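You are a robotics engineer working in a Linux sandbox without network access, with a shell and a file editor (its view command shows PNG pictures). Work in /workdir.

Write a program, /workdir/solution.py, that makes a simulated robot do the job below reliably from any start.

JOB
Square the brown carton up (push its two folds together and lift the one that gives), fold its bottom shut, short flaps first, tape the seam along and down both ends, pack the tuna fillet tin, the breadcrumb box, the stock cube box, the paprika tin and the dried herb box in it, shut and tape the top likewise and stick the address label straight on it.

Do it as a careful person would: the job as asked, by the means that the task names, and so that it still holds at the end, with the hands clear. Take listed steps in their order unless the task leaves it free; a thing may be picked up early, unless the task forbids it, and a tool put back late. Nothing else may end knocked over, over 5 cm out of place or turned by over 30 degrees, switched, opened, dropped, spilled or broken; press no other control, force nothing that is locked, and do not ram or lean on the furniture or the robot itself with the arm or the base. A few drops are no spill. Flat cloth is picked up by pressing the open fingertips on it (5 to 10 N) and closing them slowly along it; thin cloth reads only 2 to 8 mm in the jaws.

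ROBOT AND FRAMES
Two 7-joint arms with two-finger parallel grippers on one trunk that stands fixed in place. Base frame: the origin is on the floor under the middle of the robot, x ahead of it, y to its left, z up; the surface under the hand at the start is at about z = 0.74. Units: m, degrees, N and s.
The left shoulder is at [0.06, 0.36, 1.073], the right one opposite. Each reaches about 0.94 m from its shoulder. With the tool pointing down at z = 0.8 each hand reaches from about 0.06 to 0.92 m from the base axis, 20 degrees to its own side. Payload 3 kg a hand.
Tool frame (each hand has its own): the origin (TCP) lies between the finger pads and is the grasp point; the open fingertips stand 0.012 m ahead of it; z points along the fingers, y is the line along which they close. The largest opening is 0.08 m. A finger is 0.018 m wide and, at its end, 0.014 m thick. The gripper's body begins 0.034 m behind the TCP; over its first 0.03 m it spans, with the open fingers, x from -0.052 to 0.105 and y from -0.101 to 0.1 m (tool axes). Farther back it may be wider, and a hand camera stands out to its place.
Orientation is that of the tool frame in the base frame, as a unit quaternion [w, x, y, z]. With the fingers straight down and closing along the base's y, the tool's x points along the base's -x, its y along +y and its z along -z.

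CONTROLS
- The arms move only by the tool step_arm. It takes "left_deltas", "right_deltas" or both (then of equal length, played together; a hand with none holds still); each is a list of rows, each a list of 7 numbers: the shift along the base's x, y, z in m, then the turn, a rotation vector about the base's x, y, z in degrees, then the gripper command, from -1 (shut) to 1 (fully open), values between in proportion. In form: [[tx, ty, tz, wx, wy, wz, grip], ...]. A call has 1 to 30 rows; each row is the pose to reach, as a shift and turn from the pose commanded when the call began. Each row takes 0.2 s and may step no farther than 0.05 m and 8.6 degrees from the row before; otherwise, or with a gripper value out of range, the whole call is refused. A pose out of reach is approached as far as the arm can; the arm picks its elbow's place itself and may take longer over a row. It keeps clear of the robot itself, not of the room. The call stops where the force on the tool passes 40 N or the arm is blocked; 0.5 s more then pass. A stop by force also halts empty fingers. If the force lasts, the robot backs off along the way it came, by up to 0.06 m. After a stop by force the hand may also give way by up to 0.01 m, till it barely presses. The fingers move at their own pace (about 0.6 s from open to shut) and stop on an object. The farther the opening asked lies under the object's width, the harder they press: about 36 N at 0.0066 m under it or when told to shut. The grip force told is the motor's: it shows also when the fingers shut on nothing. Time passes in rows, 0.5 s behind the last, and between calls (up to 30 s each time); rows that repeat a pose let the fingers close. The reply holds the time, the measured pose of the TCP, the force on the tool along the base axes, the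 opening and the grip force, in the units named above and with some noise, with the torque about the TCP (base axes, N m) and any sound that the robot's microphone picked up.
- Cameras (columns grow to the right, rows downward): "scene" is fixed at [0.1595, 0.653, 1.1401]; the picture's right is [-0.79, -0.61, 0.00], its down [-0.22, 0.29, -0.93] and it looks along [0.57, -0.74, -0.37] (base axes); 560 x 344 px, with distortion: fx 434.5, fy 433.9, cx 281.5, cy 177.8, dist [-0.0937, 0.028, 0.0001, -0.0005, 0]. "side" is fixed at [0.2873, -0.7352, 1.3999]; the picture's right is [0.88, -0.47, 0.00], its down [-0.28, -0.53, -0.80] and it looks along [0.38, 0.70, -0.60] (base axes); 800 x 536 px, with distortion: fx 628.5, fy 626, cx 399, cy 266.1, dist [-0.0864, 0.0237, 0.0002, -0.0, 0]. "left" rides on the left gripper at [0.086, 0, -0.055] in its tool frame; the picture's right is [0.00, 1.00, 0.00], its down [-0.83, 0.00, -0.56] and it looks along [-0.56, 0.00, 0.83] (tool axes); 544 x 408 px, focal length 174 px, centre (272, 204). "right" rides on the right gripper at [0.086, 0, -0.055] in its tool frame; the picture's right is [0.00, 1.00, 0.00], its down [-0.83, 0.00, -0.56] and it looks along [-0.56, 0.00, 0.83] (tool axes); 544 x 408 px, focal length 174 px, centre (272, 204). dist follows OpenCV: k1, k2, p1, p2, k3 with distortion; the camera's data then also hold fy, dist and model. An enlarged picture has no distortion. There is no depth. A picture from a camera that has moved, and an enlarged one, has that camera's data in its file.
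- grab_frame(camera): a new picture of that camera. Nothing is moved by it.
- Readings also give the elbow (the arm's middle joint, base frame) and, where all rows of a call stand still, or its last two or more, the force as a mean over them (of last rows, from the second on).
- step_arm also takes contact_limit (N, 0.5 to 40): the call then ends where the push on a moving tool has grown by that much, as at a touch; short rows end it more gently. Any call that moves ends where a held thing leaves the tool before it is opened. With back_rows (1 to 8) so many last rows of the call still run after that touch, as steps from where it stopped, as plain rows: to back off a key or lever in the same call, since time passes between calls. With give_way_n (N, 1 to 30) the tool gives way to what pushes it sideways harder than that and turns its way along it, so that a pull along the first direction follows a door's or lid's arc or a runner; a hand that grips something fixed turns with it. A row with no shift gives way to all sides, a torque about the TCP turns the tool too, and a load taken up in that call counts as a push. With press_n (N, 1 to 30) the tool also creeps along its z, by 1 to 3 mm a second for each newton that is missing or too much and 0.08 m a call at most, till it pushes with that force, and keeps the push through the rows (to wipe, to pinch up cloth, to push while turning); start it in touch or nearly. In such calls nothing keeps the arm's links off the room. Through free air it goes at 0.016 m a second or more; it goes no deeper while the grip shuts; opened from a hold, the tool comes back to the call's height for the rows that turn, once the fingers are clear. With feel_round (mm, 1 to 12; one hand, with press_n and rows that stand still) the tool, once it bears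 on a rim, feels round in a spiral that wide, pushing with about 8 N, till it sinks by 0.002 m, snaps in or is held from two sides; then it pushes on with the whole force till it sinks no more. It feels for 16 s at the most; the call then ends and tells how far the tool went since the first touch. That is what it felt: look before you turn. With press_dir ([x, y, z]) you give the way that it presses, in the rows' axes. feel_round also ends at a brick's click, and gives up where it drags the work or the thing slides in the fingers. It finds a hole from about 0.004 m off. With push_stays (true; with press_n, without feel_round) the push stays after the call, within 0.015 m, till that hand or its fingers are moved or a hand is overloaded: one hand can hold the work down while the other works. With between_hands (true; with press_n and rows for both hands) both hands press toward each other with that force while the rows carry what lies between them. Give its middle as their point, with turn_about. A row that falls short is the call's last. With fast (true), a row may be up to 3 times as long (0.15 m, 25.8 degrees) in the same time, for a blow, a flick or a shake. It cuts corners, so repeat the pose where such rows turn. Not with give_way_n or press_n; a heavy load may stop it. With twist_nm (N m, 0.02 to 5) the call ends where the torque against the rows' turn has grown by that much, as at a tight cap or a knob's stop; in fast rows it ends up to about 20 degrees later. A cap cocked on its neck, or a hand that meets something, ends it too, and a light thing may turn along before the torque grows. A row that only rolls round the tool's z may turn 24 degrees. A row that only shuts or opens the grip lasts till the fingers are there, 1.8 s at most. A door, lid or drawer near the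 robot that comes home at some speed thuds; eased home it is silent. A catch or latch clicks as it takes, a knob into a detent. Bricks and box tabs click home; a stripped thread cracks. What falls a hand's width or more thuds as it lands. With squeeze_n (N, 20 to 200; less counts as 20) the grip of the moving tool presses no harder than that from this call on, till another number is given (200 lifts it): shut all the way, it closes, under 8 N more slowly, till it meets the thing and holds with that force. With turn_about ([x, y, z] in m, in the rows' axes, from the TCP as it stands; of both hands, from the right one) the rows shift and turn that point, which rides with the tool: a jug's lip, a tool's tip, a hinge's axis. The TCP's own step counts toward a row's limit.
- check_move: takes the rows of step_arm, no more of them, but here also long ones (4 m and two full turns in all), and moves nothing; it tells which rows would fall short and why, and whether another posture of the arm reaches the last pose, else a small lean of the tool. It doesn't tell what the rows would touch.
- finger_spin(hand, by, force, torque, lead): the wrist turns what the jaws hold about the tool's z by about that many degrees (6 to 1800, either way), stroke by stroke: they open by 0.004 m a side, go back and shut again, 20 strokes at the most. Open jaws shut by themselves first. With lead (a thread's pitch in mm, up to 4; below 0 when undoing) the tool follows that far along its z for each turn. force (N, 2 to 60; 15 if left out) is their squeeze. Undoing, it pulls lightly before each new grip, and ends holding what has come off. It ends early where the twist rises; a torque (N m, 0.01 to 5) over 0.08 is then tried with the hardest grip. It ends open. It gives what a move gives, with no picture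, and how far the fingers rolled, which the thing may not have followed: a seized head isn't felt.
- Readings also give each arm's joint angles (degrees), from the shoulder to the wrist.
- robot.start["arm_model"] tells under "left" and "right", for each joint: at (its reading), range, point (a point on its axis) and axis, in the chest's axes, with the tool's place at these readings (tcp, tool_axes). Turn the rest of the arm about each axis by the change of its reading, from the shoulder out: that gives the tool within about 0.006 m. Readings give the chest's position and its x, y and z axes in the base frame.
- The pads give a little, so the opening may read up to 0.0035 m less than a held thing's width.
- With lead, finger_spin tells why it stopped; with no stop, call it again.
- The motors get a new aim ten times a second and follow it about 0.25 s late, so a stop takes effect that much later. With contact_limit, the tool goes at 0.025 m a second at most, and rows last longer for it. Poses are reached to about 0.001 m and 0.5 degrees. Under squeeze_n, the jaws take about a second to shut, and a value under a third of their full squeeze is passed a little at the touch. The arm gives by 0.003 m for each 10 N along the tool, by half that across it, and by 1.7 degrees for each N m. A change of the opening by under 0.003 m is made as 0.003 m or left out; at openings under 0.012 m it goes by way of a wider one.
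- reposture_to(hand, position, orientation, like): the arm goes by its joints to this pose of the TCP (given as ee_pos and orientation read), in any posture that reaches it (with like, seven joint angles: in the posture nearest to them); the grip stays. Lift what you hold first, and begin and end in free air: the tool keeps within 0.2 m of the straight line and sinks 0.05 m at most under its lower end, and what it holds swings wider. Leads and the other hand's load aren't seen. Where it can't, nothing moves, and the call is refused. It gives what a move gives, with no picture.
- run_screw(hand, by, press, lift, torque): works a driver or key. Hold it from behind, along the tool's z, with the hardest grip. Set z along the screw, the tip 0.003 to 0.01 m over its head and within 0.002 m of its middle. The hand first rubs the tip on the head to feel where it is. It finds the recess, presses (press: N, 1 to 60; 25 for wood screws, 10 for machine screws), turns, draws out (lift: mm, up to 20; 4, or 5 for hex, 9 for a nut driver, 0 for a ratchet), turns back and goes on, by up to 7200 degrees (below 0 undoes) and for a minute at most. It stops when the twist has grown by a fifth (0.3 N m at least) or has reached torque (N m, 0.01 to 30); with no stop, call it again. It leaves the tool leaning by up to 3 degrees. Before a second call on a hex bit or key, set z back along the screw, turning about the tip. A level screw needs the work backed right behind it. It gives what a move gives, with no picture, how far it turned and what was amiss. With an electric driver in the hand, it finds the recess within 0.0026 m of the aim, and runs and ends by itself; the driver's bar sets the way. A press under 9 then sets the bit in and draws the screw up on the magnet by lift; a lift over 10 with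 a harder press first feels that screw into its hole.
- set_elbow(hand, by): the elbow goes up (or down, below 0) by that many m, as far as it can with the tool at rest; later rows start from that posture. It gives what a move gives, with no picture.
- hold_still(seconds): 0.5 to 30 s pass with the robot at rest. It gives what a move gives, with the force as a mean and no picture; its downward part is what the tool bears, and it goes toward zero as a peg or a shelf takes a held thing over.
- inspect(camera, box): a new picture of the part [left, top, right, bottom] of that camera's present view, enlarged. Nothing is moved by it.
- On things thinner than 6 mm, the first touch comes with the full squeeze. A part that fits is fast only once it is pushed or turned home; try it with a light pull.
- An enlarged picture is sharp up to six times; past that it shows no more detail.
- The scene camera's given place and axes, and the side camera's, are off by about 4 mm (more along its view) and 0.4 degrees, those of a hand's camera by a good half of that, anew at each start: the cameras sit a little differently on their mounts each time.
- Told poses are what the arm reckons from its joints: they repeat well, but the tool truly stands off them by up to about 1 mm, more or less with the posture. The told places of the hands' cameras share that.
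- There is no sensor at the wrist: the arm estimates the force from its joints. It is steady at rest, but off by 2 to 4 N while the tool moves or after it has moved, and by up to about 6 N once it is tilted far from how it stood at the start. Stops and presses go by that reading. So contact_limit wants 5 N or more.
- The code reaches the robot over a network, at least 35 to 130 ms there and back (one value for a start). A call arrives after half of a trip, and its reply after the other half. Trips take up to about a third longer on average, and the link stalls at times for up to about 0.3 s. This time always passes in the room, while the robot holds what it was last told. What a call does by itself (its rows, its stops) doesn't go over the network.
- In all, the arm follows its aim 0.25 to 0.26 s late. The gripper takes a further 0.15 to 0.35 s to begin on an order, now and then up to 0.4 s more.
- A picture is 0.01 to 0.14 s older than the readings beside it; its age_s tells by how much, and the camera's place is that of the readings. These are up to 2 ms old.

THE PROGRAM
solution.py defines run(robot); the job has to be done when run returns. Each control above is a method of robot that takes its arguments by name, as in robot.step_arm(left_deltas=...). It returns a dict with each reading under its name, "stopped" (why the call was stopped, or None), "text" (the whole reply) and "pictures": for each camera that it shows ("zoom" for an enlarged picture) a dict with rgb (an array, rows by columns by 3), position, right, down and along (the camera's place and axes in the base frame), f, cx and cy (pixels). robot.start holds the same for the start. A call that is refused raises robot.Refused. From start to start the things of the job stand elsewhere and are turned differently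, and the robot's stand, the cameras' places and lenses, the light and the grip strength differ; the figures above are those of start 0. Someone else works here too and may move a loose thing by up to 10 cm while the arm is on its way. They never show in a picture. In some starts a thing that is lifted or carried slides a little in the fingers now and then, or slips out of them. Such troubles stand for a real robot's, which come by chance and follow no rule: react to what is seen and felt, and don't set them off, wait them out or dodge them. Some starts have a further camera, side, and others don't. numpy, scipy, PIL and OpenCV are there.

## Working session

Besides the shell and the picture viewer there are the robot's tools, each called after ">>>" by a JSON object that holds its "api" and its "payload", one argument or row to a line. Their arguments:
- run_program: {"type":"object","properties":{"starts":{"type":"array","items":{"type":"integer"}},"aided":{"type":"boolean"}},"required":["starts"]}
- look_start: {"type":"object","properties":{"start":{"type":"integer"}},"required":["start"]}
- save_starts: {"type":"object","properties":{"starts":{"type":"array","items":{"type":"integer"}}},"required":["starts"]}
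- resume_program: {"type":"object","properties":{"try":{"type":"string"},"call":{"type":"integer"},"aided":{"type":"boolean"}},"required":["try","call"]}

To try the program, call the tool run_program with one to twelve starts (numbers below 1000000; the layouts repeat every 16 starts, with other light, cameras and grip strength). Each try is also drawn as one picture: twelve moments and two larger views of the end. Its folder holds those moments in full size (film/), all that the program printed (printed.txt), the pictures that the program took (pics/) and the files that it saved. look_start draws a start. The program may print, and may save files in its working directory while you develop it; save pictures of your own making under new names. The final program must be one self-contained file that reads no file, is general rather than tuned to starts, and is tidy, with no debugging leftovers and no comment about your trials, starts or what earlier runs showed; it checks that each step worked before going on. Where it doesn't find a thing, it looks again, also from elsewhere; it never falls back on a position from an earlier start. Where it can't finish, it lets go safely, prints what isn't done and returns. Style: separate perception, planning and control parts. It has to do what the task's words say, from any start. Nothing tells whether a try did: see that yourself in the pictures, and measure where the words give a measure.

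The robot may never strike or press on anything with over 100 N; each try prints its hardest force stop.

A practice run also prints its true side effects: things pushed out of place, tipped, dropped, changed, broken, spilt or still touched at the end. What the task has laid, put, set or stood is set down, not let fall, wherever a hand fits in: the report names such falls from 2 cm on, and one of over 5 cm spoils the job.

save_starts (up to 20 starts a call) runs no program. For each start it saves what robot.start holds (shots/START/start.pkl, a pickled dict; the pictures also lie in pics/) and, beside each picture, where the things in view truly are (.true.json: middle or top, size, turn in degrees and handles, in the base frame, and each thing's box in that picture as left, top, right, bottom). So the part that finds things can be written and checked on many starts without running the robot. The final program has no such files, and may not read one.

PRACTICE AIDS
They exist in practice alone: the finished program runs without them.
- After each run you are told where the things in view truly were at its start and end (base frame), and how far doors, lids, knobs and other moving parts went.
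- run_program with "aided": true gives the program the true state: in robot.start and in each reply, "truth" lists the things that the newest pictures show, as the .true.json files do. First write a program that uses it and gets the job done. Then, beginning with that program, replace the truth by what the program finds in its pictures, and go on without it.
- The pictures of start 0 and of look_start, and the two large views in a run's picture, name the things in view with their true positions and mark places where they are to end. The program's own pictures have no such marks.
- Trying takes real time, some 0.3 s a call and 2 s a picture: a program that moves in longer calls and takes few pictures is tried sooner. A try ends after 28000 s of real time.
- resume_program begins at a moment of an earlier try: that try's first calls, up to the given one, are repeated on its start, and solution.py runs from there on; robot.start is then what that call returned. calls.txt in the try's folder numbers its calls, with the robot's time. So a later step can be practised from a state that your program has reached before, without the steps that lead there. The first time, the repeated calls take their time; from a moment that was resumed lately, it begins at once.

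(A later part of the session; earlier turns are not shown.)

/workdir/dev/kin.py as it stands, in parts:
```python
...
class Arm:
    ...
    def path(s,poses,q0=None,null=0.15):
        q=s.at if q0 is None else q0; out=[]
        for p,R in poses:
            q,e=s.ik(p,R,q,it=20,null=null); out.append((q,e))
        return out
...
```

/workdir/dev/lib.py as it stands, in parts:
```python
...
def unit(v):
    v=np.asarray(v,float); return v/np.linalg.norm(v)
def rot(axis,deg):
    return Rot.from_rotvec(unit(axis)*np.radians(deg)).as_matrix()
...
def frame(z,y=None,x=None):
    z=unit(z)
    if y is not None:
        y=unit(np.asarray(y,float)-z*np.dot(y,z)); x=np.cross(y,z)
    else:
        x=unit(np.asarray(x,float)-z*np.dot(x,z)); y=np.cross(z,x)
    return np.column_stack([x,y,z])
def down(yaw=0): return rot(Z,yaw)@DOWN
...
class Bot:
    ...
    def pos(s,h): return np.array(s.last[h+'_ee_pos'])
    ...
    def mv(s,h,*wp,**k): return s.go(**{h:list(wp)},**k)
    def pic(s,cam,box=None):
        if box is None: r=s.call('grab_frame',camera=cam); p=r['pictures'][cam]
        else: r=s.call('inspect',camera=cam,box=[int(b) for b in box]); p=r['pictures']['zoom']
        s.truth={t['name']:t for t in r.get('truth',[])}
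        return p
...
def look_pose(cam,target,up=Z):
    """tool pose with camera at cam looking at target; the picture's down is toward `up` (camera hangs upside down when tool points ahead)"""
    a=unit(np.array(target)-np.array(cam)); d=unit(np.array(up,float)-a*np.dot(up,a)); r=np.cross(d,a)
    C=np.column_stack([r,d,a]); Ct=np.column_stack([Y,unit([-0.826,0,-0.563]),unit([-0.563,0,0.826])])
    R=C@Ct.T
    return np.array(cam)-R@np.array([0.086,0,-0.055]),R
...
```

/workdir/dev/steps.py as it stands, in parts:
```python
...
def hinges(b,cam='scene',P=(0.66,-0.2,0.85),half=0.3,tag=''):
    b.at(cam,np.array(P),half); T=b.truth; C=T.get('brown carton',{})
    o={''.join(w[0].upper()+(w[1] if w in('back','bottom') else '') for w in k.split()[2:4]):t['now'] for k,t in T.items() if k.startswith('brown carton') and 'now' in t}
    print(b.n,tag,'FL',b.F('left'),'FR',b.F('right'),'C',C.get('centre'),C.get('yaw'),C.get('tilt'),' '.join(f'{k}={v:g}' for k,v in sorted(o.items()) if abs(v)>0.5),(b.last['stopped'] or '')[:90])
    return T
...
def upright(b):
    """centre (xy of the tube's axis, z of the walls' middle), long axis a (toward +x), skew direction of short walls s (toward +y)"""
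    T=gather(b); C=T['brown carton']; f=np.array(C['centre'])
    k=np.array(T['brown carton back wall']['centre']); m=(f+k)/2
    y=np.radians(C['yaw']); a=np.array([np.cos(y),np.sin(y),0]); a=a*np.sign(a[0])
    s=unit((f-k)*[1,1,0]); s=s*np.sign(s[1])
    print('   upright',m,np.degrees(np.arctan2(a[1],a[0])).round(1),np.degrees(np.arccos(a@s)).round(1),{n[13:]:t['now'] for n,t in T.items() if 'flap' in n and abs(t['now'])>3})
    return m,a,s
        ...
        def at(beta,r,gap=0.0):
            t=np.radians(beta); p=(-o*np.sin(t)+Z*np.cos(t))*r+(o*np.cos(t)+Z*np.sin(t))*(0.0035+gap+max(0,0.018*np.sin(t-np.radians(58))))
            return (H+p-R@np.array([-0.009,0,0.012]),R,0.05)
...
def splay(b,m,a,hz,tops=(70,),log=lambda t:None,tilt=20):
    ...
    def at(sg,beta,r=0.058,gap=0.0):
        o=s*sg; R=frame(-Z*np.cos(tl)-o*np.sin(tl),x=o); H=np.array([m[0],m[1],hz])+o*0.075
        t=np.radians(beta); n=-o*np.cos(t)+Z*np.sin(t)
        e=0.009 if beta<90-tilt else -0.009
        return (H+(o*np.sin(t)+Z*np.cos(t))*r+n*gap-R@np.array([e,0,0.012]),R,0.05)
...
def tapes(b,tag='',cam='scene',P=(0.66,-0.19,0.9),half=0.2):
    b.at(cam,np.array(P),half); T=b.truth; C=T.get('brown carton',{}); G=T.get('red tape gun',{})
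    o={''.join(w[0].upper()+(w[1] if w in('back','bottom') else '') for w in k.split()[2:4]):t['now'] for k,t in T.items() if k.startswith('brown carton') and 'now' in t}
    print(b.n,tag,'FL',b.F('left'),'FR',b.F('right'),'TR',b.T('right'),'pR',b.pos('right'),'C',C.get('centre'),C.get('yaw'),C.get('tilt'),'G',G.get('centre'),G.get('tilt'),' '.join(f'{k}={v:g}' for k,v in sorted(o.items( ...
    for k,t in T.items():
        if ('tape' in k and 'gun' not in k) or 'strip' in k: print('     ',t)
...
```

View /workdir/v/a.png

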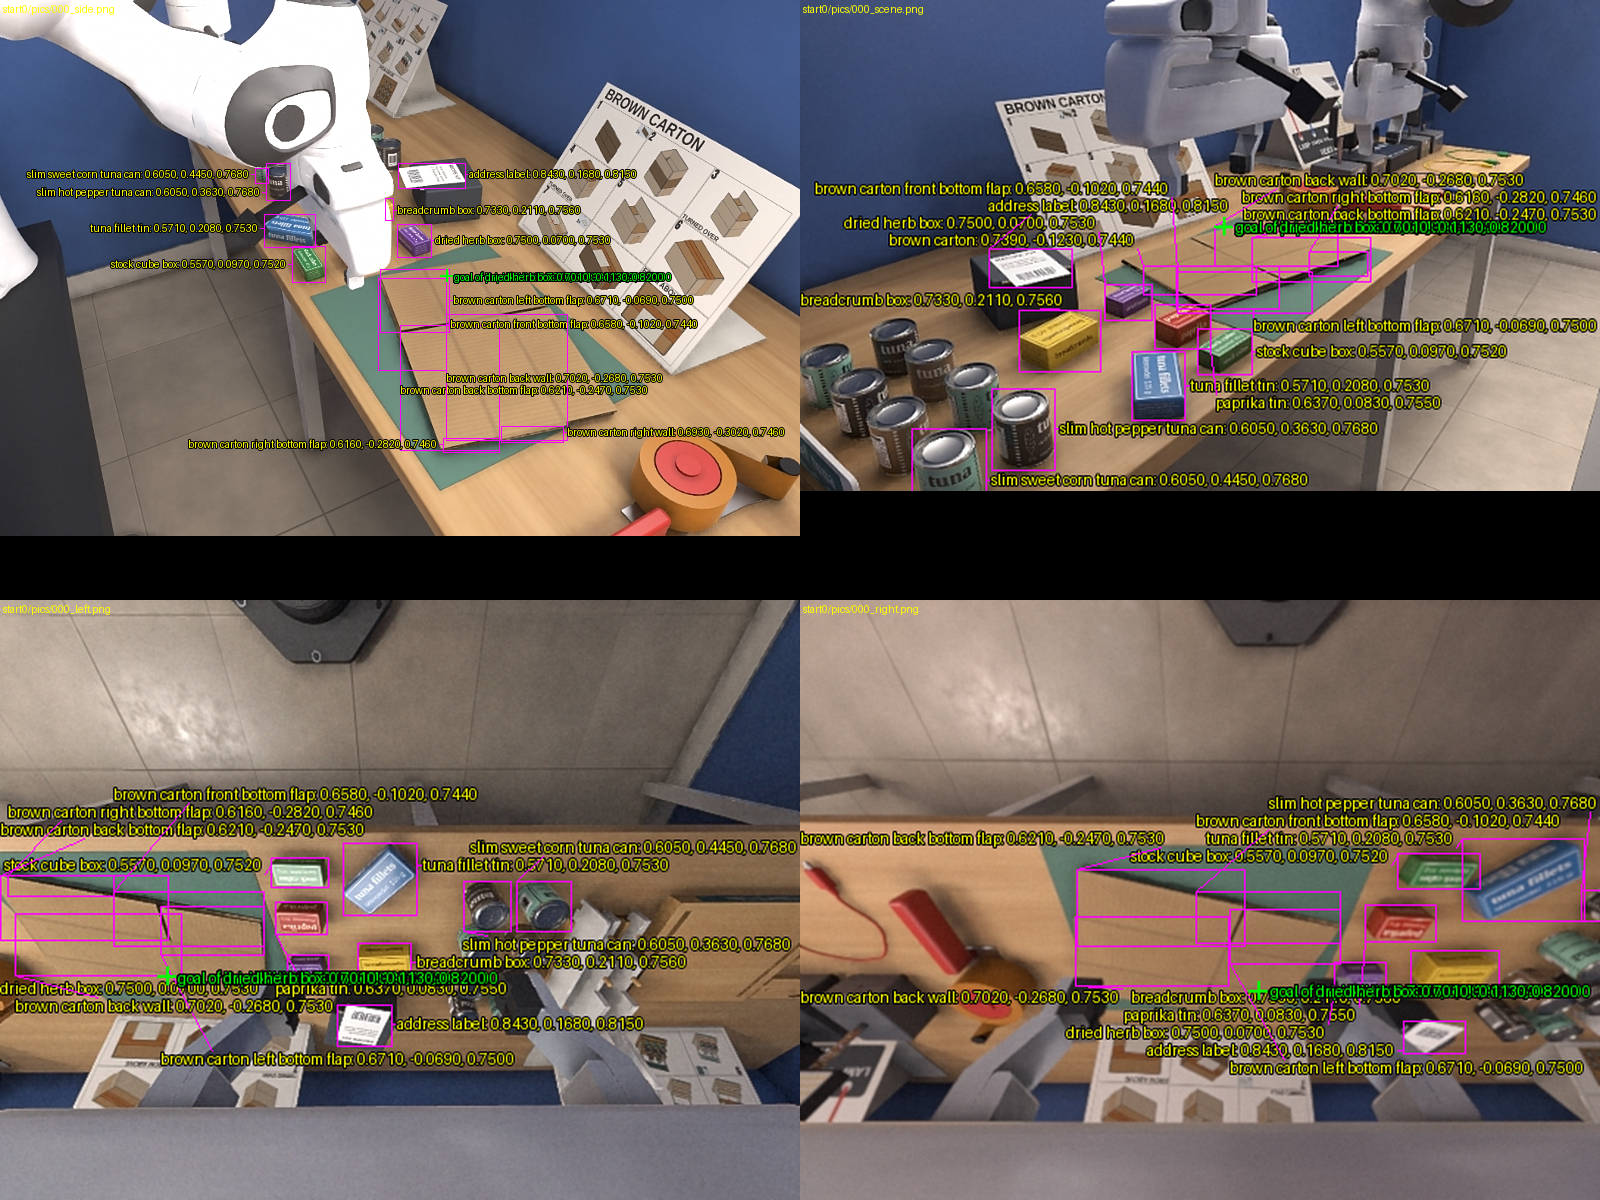

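```bash
cd /workdir; cat >> dev/steps.py <<'EOF'
def clamp_pose(P,a,side,roll,tilt=65,half=0.0785):
    s=np.cross(Z,a); o=s*side; t=np.radians(tilt)
    R=rot(s,roll)@frame(-Z*np.cos(t)-o*np.sin(t),x=Z)
    return P+o*half-R@np.array([0.009,0,0.012]),R
def quarter(b,P,Q,a,r0,lift,log=lambda t:None,pre=0.004,op=0.06,a2=None):
    a2=a if a2 is None else a2
    def go(f,**k): b.go([x+(op,) for x in f(1)],[x+(op,) for x in f(-1)],**k)
    go(lambda g:[clamp_pose(P+Z*0.08,a,g,r0,half=0.12),clamp_pose(P,a,g,r0,half=0.095)]); log('near')
    go(lambda g:[clamp_pose(P,a,g,r0,half=0.0785-pre)],v=0.005,hold=1); log('clamped')
    top=lambda f:np.r_[(P+f*(Q-P))[:2],lift]
    go(lambda g:[clamp_pose(top(i/6),unit(a+(a2-a)*i/6),g,r0+15*i,half=0.0785-pre) for i in range(7)],v=0.02,w=5); log('turned')
    go(lambda g:[clamp_pose(Q+Z*0.01,a2,g,r0+90,half=0.0785-pre)],v=0.02)
    go(lambda g:[clamp_pose(Q,a2,g,r0+90,half=0.0785-pre)],v=0.004,hold=1); log('down')
    go(lambda g:[clamp_pose(Q,a2,g,r0+90,half=0.09)],v=0.005)
    go(lambda g:[clamp_pose(Q+Z*0.08,a2,g,r0+90,half=0.125)]); log('free')
EOF
cat > solution.py <<'EOF'
import sys; sys.path.insert(0,'/workdir/dev')
from steps import *
def run(robot):
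    b=Bot(robot); b.verbose=False
    c=np.array([0.664,-0.187,0.912]); a=rot(Z,1)@X; s=np.cross(Z,a)
    log=lambda t: tapes(b,t,'side',(0.66,-0.3,0.85),0.4)
    p=b.pos('right')
    b.mv('right',(p-a*0.04,),v=0.01)
    b.mv('right',(p-a*0.04+Z*0.1-s*0.2,))
    b.mv('left',(b.pos('left')+Z*0.05+s*0.05,),(b.pos('left')+Z*0.15+s*0.2,))
    g=np.array([0.70,-0.551,0.766])
    b.mv('right',(g+Z*0.25,down(0)),(g+Z*0.02,)); log('over')
    b.mv('right',(g+Z*0.001,),v=0.004,hold=1); log('down')
    b.mv('right',(None,None,0.05),hold=3); b.mv('right',(g+Z*0.25,)); log('gun back')
    T=hinges(b,'side',tag='pre'); print(T.get('brown carton'))
    m=c-Z*0.0455
    log=lambda t: hinges(b,'side',(0.66,-0.2,0.85),0.4,t)
    P=m-a*0.03+Z*0.003; Q=np.array([0.67,-0.19,0.742+0.1118+0.03])
    quarter(b,P,Q,a,-50,0.742+0.2,log,a2=X)
    m=Q-Z*0.03-X*0.003
    P=m-X*0.024+Z*0.04; Q=np.array([0.66+0.04,-0.19,0.742+0.049+0.024])
    quarter(b,P,Q,X,-80,0.742+0.19,log)
    T=hinges(b,'side',tag='end'); 
    for t in T.values():
        if 'carton' in t['name']: print(t)
EOF
```

```text
(no output)
```

>>> {"api": "resume_program", "payload": {
  "try": "041_start0",
  "call": 113,
  "aided": true
}}

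```text
start 0: the program ran to its end; ended at 250 s after 36 calls; force stops 0; side effects: none; picture: runs/042_start0/film.png
truly, at the start (base frame, m): brown carton middle [0.739, -0.123, 0.744], turned -105.0 degrees; tuna fillet tin middle [0.571, 0.208, 0.753], turned 135.0 degrees; brown carton inside top [0.701, -0.113, 0.82], turned -105.0 degrees; breadcrumb box middle [0.733, 0.211, 0.756], turned 93.0 degrees; stock cube box middle [0.557, 0.097, 0.752], turned -92.0 degrees; paprika tin middle [0.637, 0.083, 0.755], turned -93.0 degrees; dried herb box middle [0.75, 0.07, 0.753], turned -89.0 degrees; address label middle [0.843, 0.168, 0.815], turned -107.0 degrees; brown carton back bottom flap middle [0.621, -0.247, 0.753], turned to 0.0 degrees (shut 90.0, open 0.0); brown carton right bottom flap middle [0.616, -0.282, 0.746], turned to -0.0 degrees (shut 90.0, open 0.0); brown carton front bottom flap middle [0.658, -0.102, 0.744], turned to 0.0 degrees (shut 90.0, open 0.0); slim hot pepper tuna can middle [0.605, 0.363, 0.768], turned -65.0 degrees; brown carton left bottom flap middle [0.671, -0.069, 0.75], turned to 0.0 degrees (shut 90.0, open 0.0); brown carton back wall middle [0.702, -0.268, 0.753], turned to 178.0 degrees (shut 90.0, open 0.0); brown carton right wall middle [0.693, -0.302, 0.746], turned to 2.0 degrees (shut 90.0, open 0.0); slim sweet corn tuna can middle [0.605, 0.445, 0.768], turned -125.0 degrees
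truly, at the end (base frame, m): brown carton middle [0.661, -0.114, 0.789], turned -1.0 degrees; tuna fillet tin middle [0.571, 0.208, 0.753], turned 135.0 degrees; breadcrumb box middle [0.733, 0.211, 0.756], turned 93.0 degrees; stock cube box middle [0.557, 0.097, 0.752], turned -92.0 degrees; paprika tin middle [0.637, 0.083, 0.755], turned -93.0 degrees; dried herb box middle [0.75, 0.07, 0.753], turned -89.0 degrees; address label middle [0.843, 0.168, 0.815], turned -107.0 degrees; brown carton front top flap middle [0.661, -0.114, 0.873], turned to 0.4 degrees (shut 90.0, open 0.0); brown carton back top flap middle [0.665, -0.267, 0.873], turned to 0.6 degrees (shut 90.0, open 0.0); brown carton back wall middle [0.665, -0.267, 0.789], turned to 92.5 degrees (shut 90.0, open 0.0); brown carton right top flap middle [0.775, -0.192, 0.869], turned to 0.0 degrees (shut 90.0, open 0.0); brown carton front bottom flap middle [0.66, -0.152, 0.744], turned to 90.2 degrees (shut 90.0, open 0.0); brown carton back bottom flap middle [0.666, -0.229, 0.744], turned to 90.1 degrees (shut 90.0, open 0.0); brown carton right wall middle [0.775, -0.192, 0.789], turned to 87.5 degrees (shut 90.0, open 0.0); brown carton right bottom flap middle [0.737, -0.193, 0.748], turned to 89.9 degrees (shut 90.0, open 0.0); brown carton left top flap middle [0.552, -0.189, 0.869], turned to 1.0 degrees (shut 90.0, open 0.0)
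truly, parts that move: brown carton back bottom flap turns from 90 (shut) to 0 (open) degrees: 0 at the start, 0 to 90.3 on the way, 90.1 at the end; brown carton right bottom flap turns from 90 (shut) to 0 (open) degrees: -0 at the start, -0 to 90 on the way, 89.9 at the end; brown carton front bottom flap turns from 90 (shut) to 0 (open) degrees: 0 at the start, 0 to 90.3 on the way, 90.2 at the end; brown carton left bottom flap turns from 90 (shut) to 0 (open) degrees: 0 at the start, 0 to 90 on the way, 89.9 at the end; brown carton back wall turns from 90 (shut) to 0 (open) degrees: 178 at the start, 92.5 to 178 on the way, 92.5 at the end; brown carton right wall turns from 90 (shut) to 0 (open) degrees: 2 at the start, 2 to 87.5 on the way, 87.5 at the end; brown carton right top flap turns from 90 (shut) to 0 (open) degrees: 0 at the start, 0 to 0 on the way, 0 at the end; brown carton front top flap turns from 90 (shut) to 0 (open) degrees: 2.6 at the start, 0.4 to 2.6 on the way, 0.4 at the end
 4.1 -6.2  0.5] C [0.664, -0.115, 0.789] -1.0 88 BaBo=90.1 BaT=0.6 BaW=92.5 FBo=90.2 LBo=89.9 RBo=89.9 RW=87.5 
35 free FL [-2.4 -1.7 -0.7] FR [-0.9  2.  -1.9] C [0.661, -0.114, 0.789] -1.0 90 BaBo=90.1 BaT=0.6 BaW=92.5 FBo=90.2 LT=1 RBo=89.9 RW=87.5 
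36 end FL [-2.4 -1.7 -0.7] FR [-0.9  2.  -1.9] C [0.661, -0.114, 0.789] -1.0 90 BaBo=90.1 BaT=0.6 BaW=92.5 FBo=90.2 LT=1 RBo=89.9 RW=87.5 
{'name': 'brown carton', 'centre': [0.661, -0.114, 0.789], 'size': [0.22, 0.091, 0.004], 'yaw': -1.0, 'tilt': 90, 'foot_top_z': [0.744, 0.835]}
{'name': 'brown carton front top flap', 'centre': [0.661, -0.114, 0.873], 'handles': [[0.661, -0.114, 0.903]], 'moves': 'turns', 'axis': [1.0, -0.01, 0.0], 'pivot': [0.661, -0.114, 0.835], 'now': 0.4, 'shut_open': [90.0, 0.0]}
{'name': 'brown carton back top flap', 'centre': [0.665, -0.267, 0.873], 'handles': [[0.665, -0.267, 0.903]], 'moves': 'turns', 'axis': [-1.0, 0.01, 0.0], 'pivot': [0.665, -0.267, 0.835], 'now': 0.6, 'shut_open': [90.0, 0.0]}
{'name': 'brown carton back wall', 'centre': [0.665, -0.267, 0.789], 'moves': 'turns', 'axis': [0.0, 0.0, -1.0], 'pivot': [0.775, -0.267, 0.789], 'now': 92.5, 'shut_open': [90.0, 0.0]}
{'name': 'brown carton right top flap', 'centre': [0.775, -0.192, 0.869], 'handles': [[0.775, -0.192, 0.899]], 'moves': 'turns', 'axis': [0.03, -1.0, 0.0], 'pivot': [0.775, -0.192, 0.831], 'now': 0.0, 'shut_open': [90.0, 0.0]}
{'name': 'brown carton front bottom flap', 'centre': [0.66, -0.152, 0.744], 'handles': [[0.624, -0.181, 0.744]], 'moves': 'turns', 'axis': [-1.0, 0.01, 0.0], 'pivot': [0.661, -0.114, 0.744], 'now': 90.2, 'shut_open': [90.0, 0.0]}
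{'name': 'brown carton back bottom flap', 'centre': [0.666, -0.229, 0.744], 'handles': [[0.702, -0.2, 0.744]], 'moves': 'turns', 'axis': [1.0, -0.01, 0.0], 'pivot': [0.665, -0.267, 0.744], 'now': 90.1, 'shut_open': [90.0, 0.0]}
{'name': 'brown carton right wall', 'centre': [0.775, -0.192, 0.789], 'moves': 'turns', 'axis': [0.0, 0.0, -1.0], 'pivot': [0.771, -0.117, 0.789], 'now': 87.5, 'shut_open': [90.0, 0.0]}
{'name': 'brown carton right bottom flap', 'centre': [0.737, -0.193, 0.748], 'handles': [[0.706, -0.17, 0.748]], 'moves': 'turns', 'axis': [-0.03, 1.0, 0.0], 'pivot': [0.775, -0.192, 0.748], 'now': 89.9, 'shut_open': [90.0, 0.0]}
{'name': 'brown carton left top flap', 'centre': [0.552, -0.189, 0.869], 'handles': [[0.552, -0.189, 0.899]], 'moves': 'turns', 'axis': [-0.03, 1.0, 0.0], 'pivot': [0.551, -0.189, 0.831], 'now': 1.0, 'shut_open': [90.0, 0.0]}
```

View /workdir/runs/042_start0/film.png

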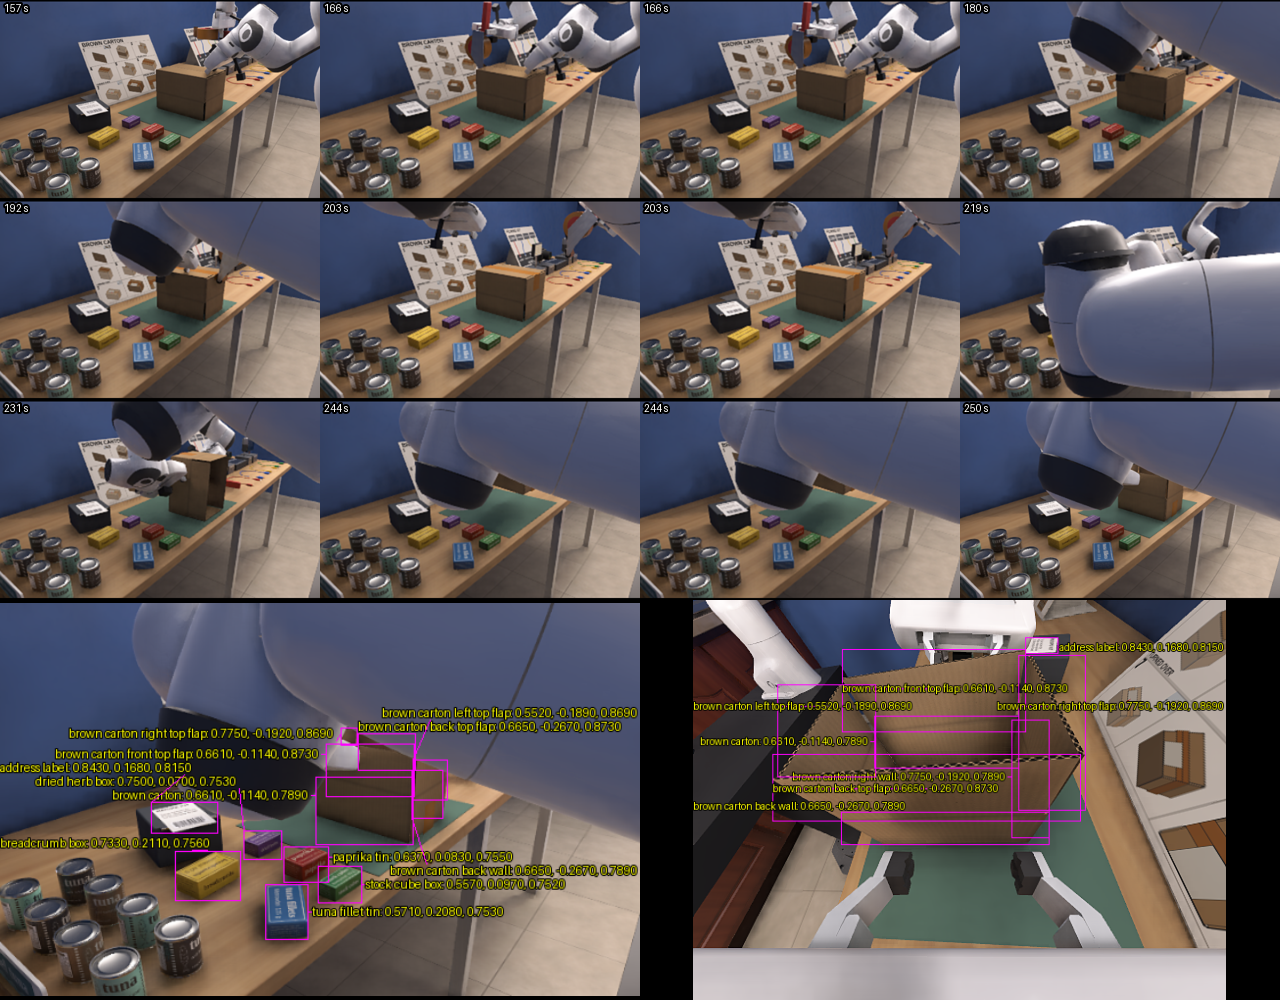

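```bash
cd /workdir; cut -c1-230 runs/042_start0/printed.txt | head -22; tail -3 runs/042_start0/calls.txt
```

```text
5 over FL [-0.5 -1.4  1.2] FR [-0.2  0.3 -5.1] TR [-0.07  0.28 -0.09] pR [ 0.7024 -0.5512  0.7878] C [0.662, -0.104, 0.863] -178.0 90 G [0.739, -0.534, 0.791] 1 BaT=0.6 FBo=90.3 LBo=90  []
7 down FL [-0.3 -0.8  0.7] FR [ 0.5 -0.2 -2.5] TR [-0.02  0.44 -0.1 ] pR [ 0.7013 -0.5517  0.7683] C [0.662, -0.104, 0.863] -178.0 90 G [0.737, -0.534, 0.772] 1 BaT=0.6 FBo=90.3 LBo=90  []
10 gun back FL [-1.2 -1.2  0.3] FR [ 0.2  0.5 -0.4] TR [ 0.11  0.05 -0.04] pR [ 0.701  -0.5518  1.0167] C [0.662, -0.104, 0.863] -178.0 90 G [0.738, -0.534, 0.769] 0 BaBo=90.2 FBo=90.3 LBo=90 RBo=90  []
11 pre FL [-1.2 -1.2  0.3] FR [ 0.2  0.5 -0.4] C [0.662, -0.104, 0.863] -178.0 90 BaBo=90.2 BaW=92.6 FBo=90.3 LBo=90 RBo=90 
{'name': 'brown carton', 'centre': [0.662, -0.104, 0.863], 'size': [0.22, 0.091, 0.004], 'yaw': -178.0, 'tilt': 90, 'foot_top_z': [0.818, 0.909]}
13 near FL [-1.2 -3.1 -0.7] FR [ 2.   3.1 -0.3] C [0.662, -0.104, 0.863] -178.0 90 BaBo=90.2 BaT=0.6 BaW=92.6 FBo=90.3 FT=1.4 LBo=90 RBo=90 RW=87.4 
15 clamped FL [-2.3  4.3 -2. ] FR [ 1.5 -4.  -1.3] C [0.663, -0.111, 0.863] -178.0 90 BaBo=90.2 BaT=0.6 BaW=92.6 FBo=90.3 LBo=90 RBo=90 RW=87.4 
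17 turned FL [-5.2  6.8  2.4] FR [ 2.3 -6.4 -3.8] C [0.669, -0.116, 0.903] 114.0 88 BaBo=90.2 BaT=0.6 BaW=92.6 FBo=90.3 LBo=89.9 RBo=90 RW=87.4 
20 down FL [-1.8  3.6  4.4] FR [ 0.6 -7.6  0.6] C [0.667, -0.115, 0.856] -94.0 91 BaBo=90.2 BaT=0.6 BaW=92.6 FBo=90.2 LBo=89.9 RBo=89.9 RW=87.4 
23 free FL [-1.3 -2.6 -0.8] FR [ 1.2  0.8 -2.1] C [0.666, -0.113, 0.856] -90.0 93 BaBo=90.2 BaT=0.6 BaW=92.6 FBo=90.2 LBo=89.9 RBo=89.9 RW=87.4 
25 near FL [-0.8 -4.1 -2.3] FR [ 0.   1.9 -0.8] C [0.666, -0.113, 0.856] -90.0 93 BaBo=90.2 BaT=0.6 BaW=92.6 FBo=90.2 LBo=89.9 RBo=89.9 RW=87.4 
27 clamped FL [-2.4  5.4 -2. ] FR [ 1.  -7.2  1.4] C [0.667, -0.113, 0.856] -92.0 92 BaBo=90.1 BaT=0.6 BaW=92.6 FBo=90.2 LBo=89.9 RBo=89.9 RW=87.4 
29 turned FL [-6.4  7.  -1.2] FR [ 4.4 -6.6 -0.6] C [0.667, -0.115, 0.9] -2.0 88 BaBo=90.1 BaT=0.6 BaW=92.5 FBo=90.2 LBo=89.9 RBo=89.9 RW=87.5 
32 down FL [-4.7  3.9  5.4] FR [ 4.1 -6.2  0.5] C [0.664, -0.115, 0.789] -1.0 88 BaBo=90.1 BaT=0.6 BaW=92.5 FBo=90.2 LBo=89.9 RBo=89.9 RW=87.5 
35 free FL [-2.4 -1.7 -0.7] FR [-0.9  2.  -1.9] C [0.661, -0.114, 0.789] -1.0 90 BaBo=90.1 BaT=0.6 BaW=92.5 FBo=90.2 LT=1 RBo=89.9 RW=87.5 
36 end FL [-2.4 -1.7 -0.7] FR [-0.9  2.  -1.9] C [0.661, -0.114, 0.789] -1.0 90 BaBo=90.1 BaT=0.6 BaW=92.5 FBo=90.2 LT=1 RBo=89.9 RW=87.5 
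{'name': 'brown carton', 'centre': [0.661, -0.114, 0.789], 'size': [0.22, 0.091, 0.004], 'yaw': -1.0, 'tilt': 90, 'foot_top_z': [0.744, 0.835]}
{'name': 'brown carton front top flap', 'centre': [0.661, -0.114, 0.873], 'handles': [[0.661, -0.114, 0.903]], 'moves': 'turns', 'axis': [1.0, -0.01, 0.0], 'pivot': [0.661, -0.114, 0.835], 'now': 0.4, 'shut_open': [90.0, 0.0]}
{'name': 'brown carton back top flap', 'centre': [0.665, -0.267, 0.873], 'handles': [[0.665, -0.267, 0.903]], 'moves': 'turns', 'axis': [-1.0, 0.01, 0.0], 'pivot': [0.665, -0.267, 0.835], 'now': 0.6, 'shut_open': [90.0, 0.0]}
{'name': 'brown carton back wall', 'centre': [0.665, -0.267, 0.789], 'moves': 'turns', 'axis': [0.0, 0.0, -1.0], 'pivot': [0.775, -0.267, 0.789], 'now': 92.5, 'shut_open': [90.0, 0.0]}
{'name': 'brown carton right top flap', 'centre': [0.775, -0.192, 0.869], 'handles': [[0.775, -0.192, 0.899]], 'moves': 'turns', 'axis': [0.03, -1.0, 0.0], 'pivot': [0.775, -0.192, 0.831], 'now': 0.0, 'shut_open': [90.0, 0.0]}
{'name': 'brown carton front bottom flap', 'centre': [0.66, -0.152, 0.744], 'handles': [[0.624, -0.181, 0.744]], 'moves': 'turns', 'axis': [-1.0, 0.01, 0.0], 'pivot': [0.661, -0.114, 0.744], 'now': 90.2, 'shut_open': [90.0, 0.0]}
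147 249.7 s step_arm
148 249.8 s inspect
149 249.8 s inspect
```

```bash
cd /workdir
cat > solution.py <<'EOF'
import sys; sys.path.insert(0,'/workdir/dev')
from steps import *
def run(robot):
    b=Bot(robot); b.verbose=False
    log=lambda t: hinges(b,'side',(0.66,-0.2,0.85),0.4,t)
    m=np.array([0.663,-0.1905,0.789]); a=rot(Z,-1)@X; s=np.cross(Z,a)
    b.go([(np.array([0.66,0.0,1.02]),),(None,down(0)),(None,down(-90))],[(np.array([0.66,-0.38,1.02]),),(None,down(0)),(None,down(90))]); log('up')
    splay(b,m,a,0.835,(165,),log)
    b.go([(np.array([0.55,0.25,1.05]),down(0))],[(np.array([0.6,-0.3,1.02]),down(0))]); log('ready')
    m,a,s=upright(b)
    b.mv('right',(np.array([0.571,0.208,0.95]),down(-45),0.08)) if 0 else None
EOF
```

```text
(no output)
```

>>> {"api": "resume_program", "payload": {
  "try": "042_start0",
  "call": 147,
  "aided": true
}}

```text
start 0: the program ran to its end; ended at 277 s after 14 calls; force stops 0; side effects: none; picture: runs/043_start0/film.png
truly, at the start (base frame, m): brown carton middle [0.739, -0.123, 0.744], turned -105.0 degrees; tuna fillet tin middle [0.571, 0.208, 0.753], turned 135.0 degrees; brown carton inside top [0.701, -0.113, 0.82], turned -105.0 degrees; breadcrumb box middle [0.733, 0.211, 0.756], turned 93.0 degrees; stock cube box middle [0.557, 0.097, 0.752], turned -92.0 degrees; paprika tin middle [0.637, 0.083, 0.755], turned -93.0 degrees; dried herb box middle [0.75, 0.07, 0.753], turned -89.0 degrees; address label middle [0.843, 0.168, 0.815], turned -107.0 degrees; brown carton back bottom flap middle [0.621, -0.247, 0.753], turned to 0.0 degrees (shut 90.0, open 0.0); brown carton right bottom flap middle [0.616, -0.282, 0.746], turned to -0.0 degrees (shut 90.0, open 0.0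); brown carton front bottom flap middle [0.658, -0.102, 0.744], turned to 0.0 degrees (shut 90.0, open 0.0); slim hot pepper tuna can middle [0.605, 0.363, 0.768], turned -65.0 degrees; brown carton left bottom flap middle [0.671, -0.069, 0.75], turned to 0.0 degrees (shut 90.0, open 0.0); brown carton back wall middle [0.702, -0.268, 0.753], turned to 178.0 degrees (shut 90.0, open 0.0); brown carton right wall middle [0.693, -0.302, 0.746], turned to 2.0 degrees (shut 90.0, open 0.0); slim sweet corn tuna can middle [0.605, 0.445, 0.768], turned -125.0 degrees
truly, at the end (base frame, m): brown carton middle [0.661, -0.113, 0.789], turned -1.0 degrees; tuna fillet tin middle [0.571, 0.208, 0.753], turned 135.0 degrees; brown carton inside top [0.66, -0.19, 0.75], turned -1.0 degrees; breadcrumb box middle [0.733, 0.211, 0.756], turned 93.0 degrees; stock cube box middle [0.557, 0.097, 0.752], turned -92.0 degrees; paprika tin middle [0.637, 0.083, 0.755], turned -93.0 degrees; dried herb box middle [0.75, 0.07, 0.753], turned -89.0 degrees; address label middle [0.843, 0.168, 0.815], turned -107.0 degrees; brown carton left top flap middle [0.553, -0.189, 0.869], turned to 1.2 degrees (shut 90.0, open 0.0); brown carton back top flap middle [0.665, -0.305, 0.837], turned to -87.2 degrees (shut 90.0, open 0.0); brown carton back wall middle [0.666, -0.267, 0.789], turned to 92.5 degrees (shut 90.0, open 0.0); brown carton right top flap middle [0.775, -0.191, 0.869], turned to 0.0 degrees (shut 90.0, open 0.0); brown carton left wall middle [0.552, -0.189, 0.789], turned to 87.5 degrees (shut 90.0, open 0.0); brown carton back bottom flap middle [0.666, -0.229, 0.744], turned to 90.0 degrees (shut 90.0, open 0.0); brown carton left bottom flap middle [0.59, -0.188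, 0.748], turned to 89.8 degrees (shut 90.0, open 0.0); brown carton front top flap middle [0.662, -0.075, 0.837], turned to -87.4 degrees (shut 90.0, open 0.0)
truly, parts that move: brown carton back bottom flap turns from 90 (shut) to 0 (open) degrees: 0 at the start, 0 to 90.3 on the way, 90 at the end; brown carton right bottom flap turns from 90 (shut) to 0 (open) degrees: -0 at the start, -0 to 90 on the way, 89.8 at the end; brown carton front bottom flap turns from 90 (shut) to 0 (open) degrees: 0 at the start, 0 to 90.3 on the way, 90.1 at the end; brown carton left bottom flap turns from 90 (shut) to 0 (open) degrees: 0 at the start, 0 to 90 on the way, 89.8 at the end; brown carton back wall turns from 90 (shut) to 0 (open) degrees: 178 at the start, 92.5 to 178 on the way, 92.5 at the end; brown carton right wall turns from 90 (shut) to 0 (open) degrees: 2 at the start, 2 to 87.5 on the way, 87.5 at the end; brown carton left wall turns from 90 (shut) to 0 (open) degrees: 87.4 at the start, 87.4 to 87.5 on the way, 87.5 at the end; brown carton front top flap turns from 90 (shut) to 0 (open) degrees: 2.3 at the start, -165.6 to 2.5 on the way, -87.4 at the end
3 up FL [-0.7  1.2  0. ] FR [ 1.4  0.2 -0.1] C [0.661, -0.114, 0.789] -1.0 90 BaBo=90.1 BaW=92.5 FBo=90.2 LT=1.3 LW=87.5 
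7 165 FL [-1.6  4.3  1.2] FR [-0.1 -4.7  2.6] C [0.662, -0.114, 0.789] -1.0 90 BaBo=90 BaT=-164.9 BaW=92.5 FBo=90.2 FT=-165.6 LBo=89.8 LW=87.5 RBo=89.8 RW=87.5 
9 rest FL [-1.6  0.5 -0.6] FR [ 0.4  0.1 -1.5] C [0.661, -0.113, 0.789] -1.0 90 BaBo=90 BaT=-87.2 BaW=92.5 FBo=90.1 FT=-87.4 LT=1.2 LW=87.5 
12 ready FL [-0.1  1.   0.2] FR [ 0.5 -0.7 -0.8] C [0.661, -0.113, 0.789] -1.0 90 BaBo=90 BaT=-87.2 BaW=92.5 FT=-87.4 LBo=89.8 LT=1.2 LW=87.5 
   upright [ 0.6635 -0.19    0.789 ] -1.0 92.9 {'back top flap': -87.2, 'back bottom flap': 90.0, 'left bottom flap': 89.8, 'front top flap': -87.4}
```

```bash
cd /workdir
cat > solution.py <<'EOF'
import sys; sys.path.insert(0,'/workdir/dev')
from steps import *
def things(b,tag):
    b.at('side',np.array([0.66,-0.1,0.8]),0.3); T=b.truth
    b.pic('right'); T.update(b.truth)
    print(tag,{k[:6]:(t['centre'],t['yaw'],t.get('tilt')) for k,t in T.items() if k.endswith(('tin','box','carton'))},[l for l in b.last['text'].split('\n') if 'hear' in l.lower()])
def run(robot):
    b=Bot(robot); b.verbose=True
    m=np.array([0.6635,-0.19,0.789]); a=rot(Z,-1)@X; s=np.cross(Z,a)
    b.mv('left',(np.array([0.45,0.45,1.05]),down(0)))
    for p,yaw,hgt,w,x,y in (((0.557,0.097),-92,0.024,0.034,0.05,-0.025),((0.571,0.208),135-180,0.027,0.055,0.05,0.016)):
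        P=np.array([*p,0.74+hgt-0.012+0.012]); R=down(yaw if yaw>-80 else yaw+180)
        b.mv('right',(P+Z*0.2,R,w+0.02),(P+Z*0.03,)); b.mv('right',(P,),v=0.01,hold=1)
        b.mv('right',(None,None,0.0),hold=4)
        b.mv('right',(P+Z*0.2,))
        Q=m+a*x+s*y; Q[2]=0.7915+0.012; R=down(-1)
        b.mv('right',(Q+Z*0.16,R),(Q+Z*0.02,)); b.mv('right',(Q,),v=0.005,hold=2)
        things(b,'held')
        b.mv('right',(None,None,w+0.006),hold=4)
        b.mv('right',(Q+Z*0.16,))
        things(b,'in')
EOF
```

```text
(no output)
```

>>> {"api": "resume_program", "payload": {
  "try": "043_start0",
  "call": 159,
  "aided": true
}}

```text
start 0: the program ran to its end; ended at 315 s after 25 calls; force stops 0; side effects: none; picture: runs/044_start0/film.png
truly, at the start (base frame, m): brown carton middle [0.739, -0.123, 0.744], turned -105.0 degrees; tuna fillet tin middle [0.571, 0.208, 0.753], turned 135.0 degrees; brown carton inside top [0.701, -0.113, 0.82], turned -105.0 degrees; breadcrumb box middle [0.733, 0.211, 0.756], turned 93.0 degrees; stock cube box middle [0.557, 0.097, 0.752], turned -92.0 degrees; paprika tin middle [0.637, 0.083, 0.755], turned -93.0 degrees; dried herb box middle [0.75, 0.07, 0.753], turned -89.0 degrees; address label middle [0.843, 0.168, 0.815], turned -107.0 degrees; brown carton back bottom flap middle [0.621, -0.247, 0.753], turned to 0.0 degrees (shut 90.0, open 0.0); brown carton right bottom flap middle [0.616, -0.282, 0.746], turned to -0.0 degrees (shut 90.0, open 0.0); brown carton front bottom flap middle [0.658, -0.102, 0.744], turned to 0.0 degrees (shut 90.0, open 0.0); slim hot pepper tuna can middle [0.605, 0.363, 0.768], turned -65.0 degrees; brown carton left bottom flap middle [0.671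, -0.069, 0.75], turned to 0.0 degrees (shut 90.0, open 0.0); brown carton back wall middle [0.702, -0.268, 0.753], turned to 178.0 degrees (shut 90.0, open 0.0); brown carton right wall middle [0.693, -0.302, 0.746], turned to 2.0 degrees (shut 90.0, open 0.0); slim sweet corn tuna can middle [0.605, 0.445, 0.768], turned -125.0 degrees
truly, at the end (base frame, m): brown carton middle [0.661, -0.113, 0.789], turned -1.0 degrees; tuna fillet tin middle [0.714, -0.171, 0.774], turned 179.0 degrees; brown carton inside top [0.66, -0.19, 0.75], turned -1.0 degrees; breadcrumb box middle [0.733, 0.211, 0.756], turned 93.0 degrees; stock cube box middle [0.715, -0.217, 0.761], turned 179.0 degrees; paprika tin middle [0.637, 0.083, 0.755], turned -93.0 degrees; dried herb box middle [0.75, 0.07, 0.753], turned -89.0 degrees; address label middle [0.843, 0.168, 0.815], turned -107.0 degrees; brown carton right top flap middle [0.775, -0.191, 0.869], turned to 0.0 degrees (shut 90.0, open 0.0); brown carton front top flap middle [0.662, -0.075, 0.837], turned to -87.4 degrees (shut 90.0, open 0.0); brown carton right wall middle [0.775, -0.192, 0.789], turned to 87.5 degrees (shut 90.0, open 0.0); brown carton left top flap middle [0.553, -0.189, 0.869], turned to 1.2 degrees (shut 90.0, open 0.0); brown carton back top flap middle [0.665, -0.305, 0.837], turned to -87.1 degrees (shut 90.0, open 0.0); brown carton back wall middle [0.666, -0.267, 0.789], turned to 92.5 degrees (shut 90.0, open 0.0); brown carton right bottom flap middle [0.737, -0.193, 0.747], turned to 89.8 degrees (shut 90.0, open 0.0); brown carton front bottom flap middle [0.661, -0.152, 0.744], turned to 90.1 degrees (shut 90.0, open 0.0)
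truly, parts that move: brown carton back bottom flap turns from 90 (shut) to 0 (open) degrees: 0 at the start, 0 to 90 on the way, 90 at the end; brown carton right bottom flap turns from 90 (shut) to 0 (open) degrees: -0 at the start, -0 to 89.8 on the way, 89.8 at the end; brown carton front bottom flap turns from 90 (shut) to 0 (open) degrees: 0 at the start, 0 to 90.2 on the way, 90.1 at the end; brown carton left bottom flap turns from 90 (shut) to 0 (open) degrees: 0 at the start, 0 to 89.9 on the way, 89.8 at the end; brown carton back wall turns from 90 (shut) to 0 (open) degrees: 178 at the start, 92.5 to 178 on the way, 92.5 at the end; brown carton right wall turns from 90 (shut) to 0 (open) degrees: 2 at the start, 2 to 87.5 on the way, 87.5 at the end; brown carton front top flap turns from 90 (shut) to 0 (open) degrees: 0.2 at the start, -165.6 to 0.2 on the way, -87.4 at the end; brown carton back top flap turns from 90 (shut) to 0 (open) degrees: 0.5 at the start, -164.9 to 0.5 on the way, -87.1 at the end
4.1  |r p[0.5567 0.0969 0.7638] F[-1.   0.3  0.6] T[0.05 0.07 0.05] o0.054 g0.0
[4] t=286.1  |r p[0.5576 0.0975 0.7639] F[-1.4 -0.2  0.4] T[ 0.06 -0.04  0.01] o0.0335 g36.0
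[5] t=287.8  |r p[0.5569 0.0973 0.9641] F[-0.8  0.5 -2. ] T[0.07 0.01 0.02] o0.0335 g36.1
[6] t=291.8  |r p[ 0.7129 -0.2155  0.8233] F[ 1.7 -0.4  0.1] T[ 0.18  0.3  -0.03] o0.0335 g35.6
[7] t=293.5  |r p[ 0.7138 -0.2156  0.804 ] F[-0.1  1.7  1. ] T[-0.12  0.26  0.03] o0.0335 g36.3
held {'brown ': ([0.661, -0.114, 0.789], -1.0, 90), 'tuna f': ([0.571, 0.208, 0.753], 135.0, 0), 'breadc': ([0.733, 0.211, 0.756], 93.0, 0), 'stock ': ([0.715, -0.217, 0.792], 180.0, 0), 'paprik': ([0.637, 0.083, 0.755], -93.0, 0), 'dried ': ([0.75, 0.07, 0.753], -89.0, 0)} []
[10] t=295.5  |r p[ 0.7137 -0.2156  0.8041] F[-0.2  1.1  1.4] T[-0.07  0.29  0.06] o0.0403 g0.0
[11] t=296.8  |r p[ 0.7134 -0.2159  0.9632] F[ 0.4  1.2 -1.2] T[-0.08  0.18 -0.07] o0.0403 g0.1
in {'brown ': ([0.661, -0.113, 0.789], -1.0, 90), 'tuna f': ([0.571, 0.208, 0.753], 135.0, 0), 'breadc': ([0.733, 0.211, 0.756], 93.0, 0), 'stock ': ([0.715, -0.217, 0.761], 179.0, 0), 'paprik': ([0.637, 0.083, 0.755], -93.0, 0), 'dried ': ([0.75, 0.07, 0.753], -89.0, 0)} []
[14] t=301.0  |r p[0.5719 0.2085 0.7974] F[-0.4  0.7  0. ] T[ 0.03  0.05 -0.05] o0.0756 g0.0
[15] t=302.3  |r p[0.5713 0.208  0.7673] F[ 0.9  0.2 -0.4] T[0.04 0.13 0.07] o0.0756 g0.1
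[16] t=304.5  |r p[0.5712 0.208  0.7672] F[ 0.8  0.5 -0.3] T[0.04 0.17 0.05] o0.0547 g36.6
[17] t=306.1  |r p[0.5713 0.2077 0.9663] F[ 0.8  1.4 -2.5] T[-0.07  0.28  0.02] o0.0547 g36.2
[18] t=309.7  |r p[ 0.7146 -0.174   0.824 ] F[0.2 1.1 0.2] T[-0.02  0.13 -0.04] o0.0547 g36.1
[19] t=311.5  |r p[ 0.7143 -0.1748  0.8041] F[1.  0.3 1.6] T[ 0.09  0.13 -0.01] o0.0547 g35.4
held {'brown ': ([0.661, -0.113, 0.789], -1.0, 90), 'tuna f': ([0.713, -0.176, 0.791], 179.0, 0), 'breadc': ([0.733, 0.211, 0.756], 93.0, 0), 'stock ': ([0.715, -0.217, 0.761], 179.0, 0), 'paprik': ([0.637, 0.083, 0.755], -93.0, 0), 'dried ': ([0.75, 0.07, 0.753], -89.0, 0)} []
[22] t=313.6  |r p[ 0.7143 -0.1747  0.8042] F[1.2 0.2 2.8] T[0.08 0.16 0.02] o0.0608 g0.0
[23] t=315.1  |r p[ 0.7135 -0.1747  0.9646] F[-0.5  1.6 -0.3] T[-0.07  0.11 -0.02] o0.0608 g0.0
in {'brown ': ([0.661, -0.113, 0.789], -1.0, 90), 'tuna f': ([0.714, -0.171, 0.774], 179.0, 27), 'breadc': ([0.733, 0.211, 0.756], 93.0, 0), 'stock ': ([0.715, -0.217, 0.761], 179.0, 0), 'paprik': ([0.637, 0.083, 0.755], -93.0, 0), 'dried ': ([0.75, 0.07, 0.753], -89.0, 0)} []
```

```bash
cd /workdir
cat > solution.py <<'EOF'
import sys; sys.path.insert(0,'/workdir/dev')
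from steps import *
def run(robot):
    b=Bot(robot); b.verbose=True
    L=np.array([0.843,0.168,0.815])
    b.at('scene',L,0.1); print(b.truth.get('address label'), [k for k in b.truth])
    b.at('side',L,0.1)
    p,R=look_pose(L+np.array([-0.2,0.0,0.22]),L,up=X)
    b.mv('left',(p,R,0.08)); b.at('left',L,0.12)
    b.at('scene',L-X*0.03,0.06)
    b.at('side',np.array([0.93,-0.35,0.8]),0.1)
EOF
```

```text
(no output)
```

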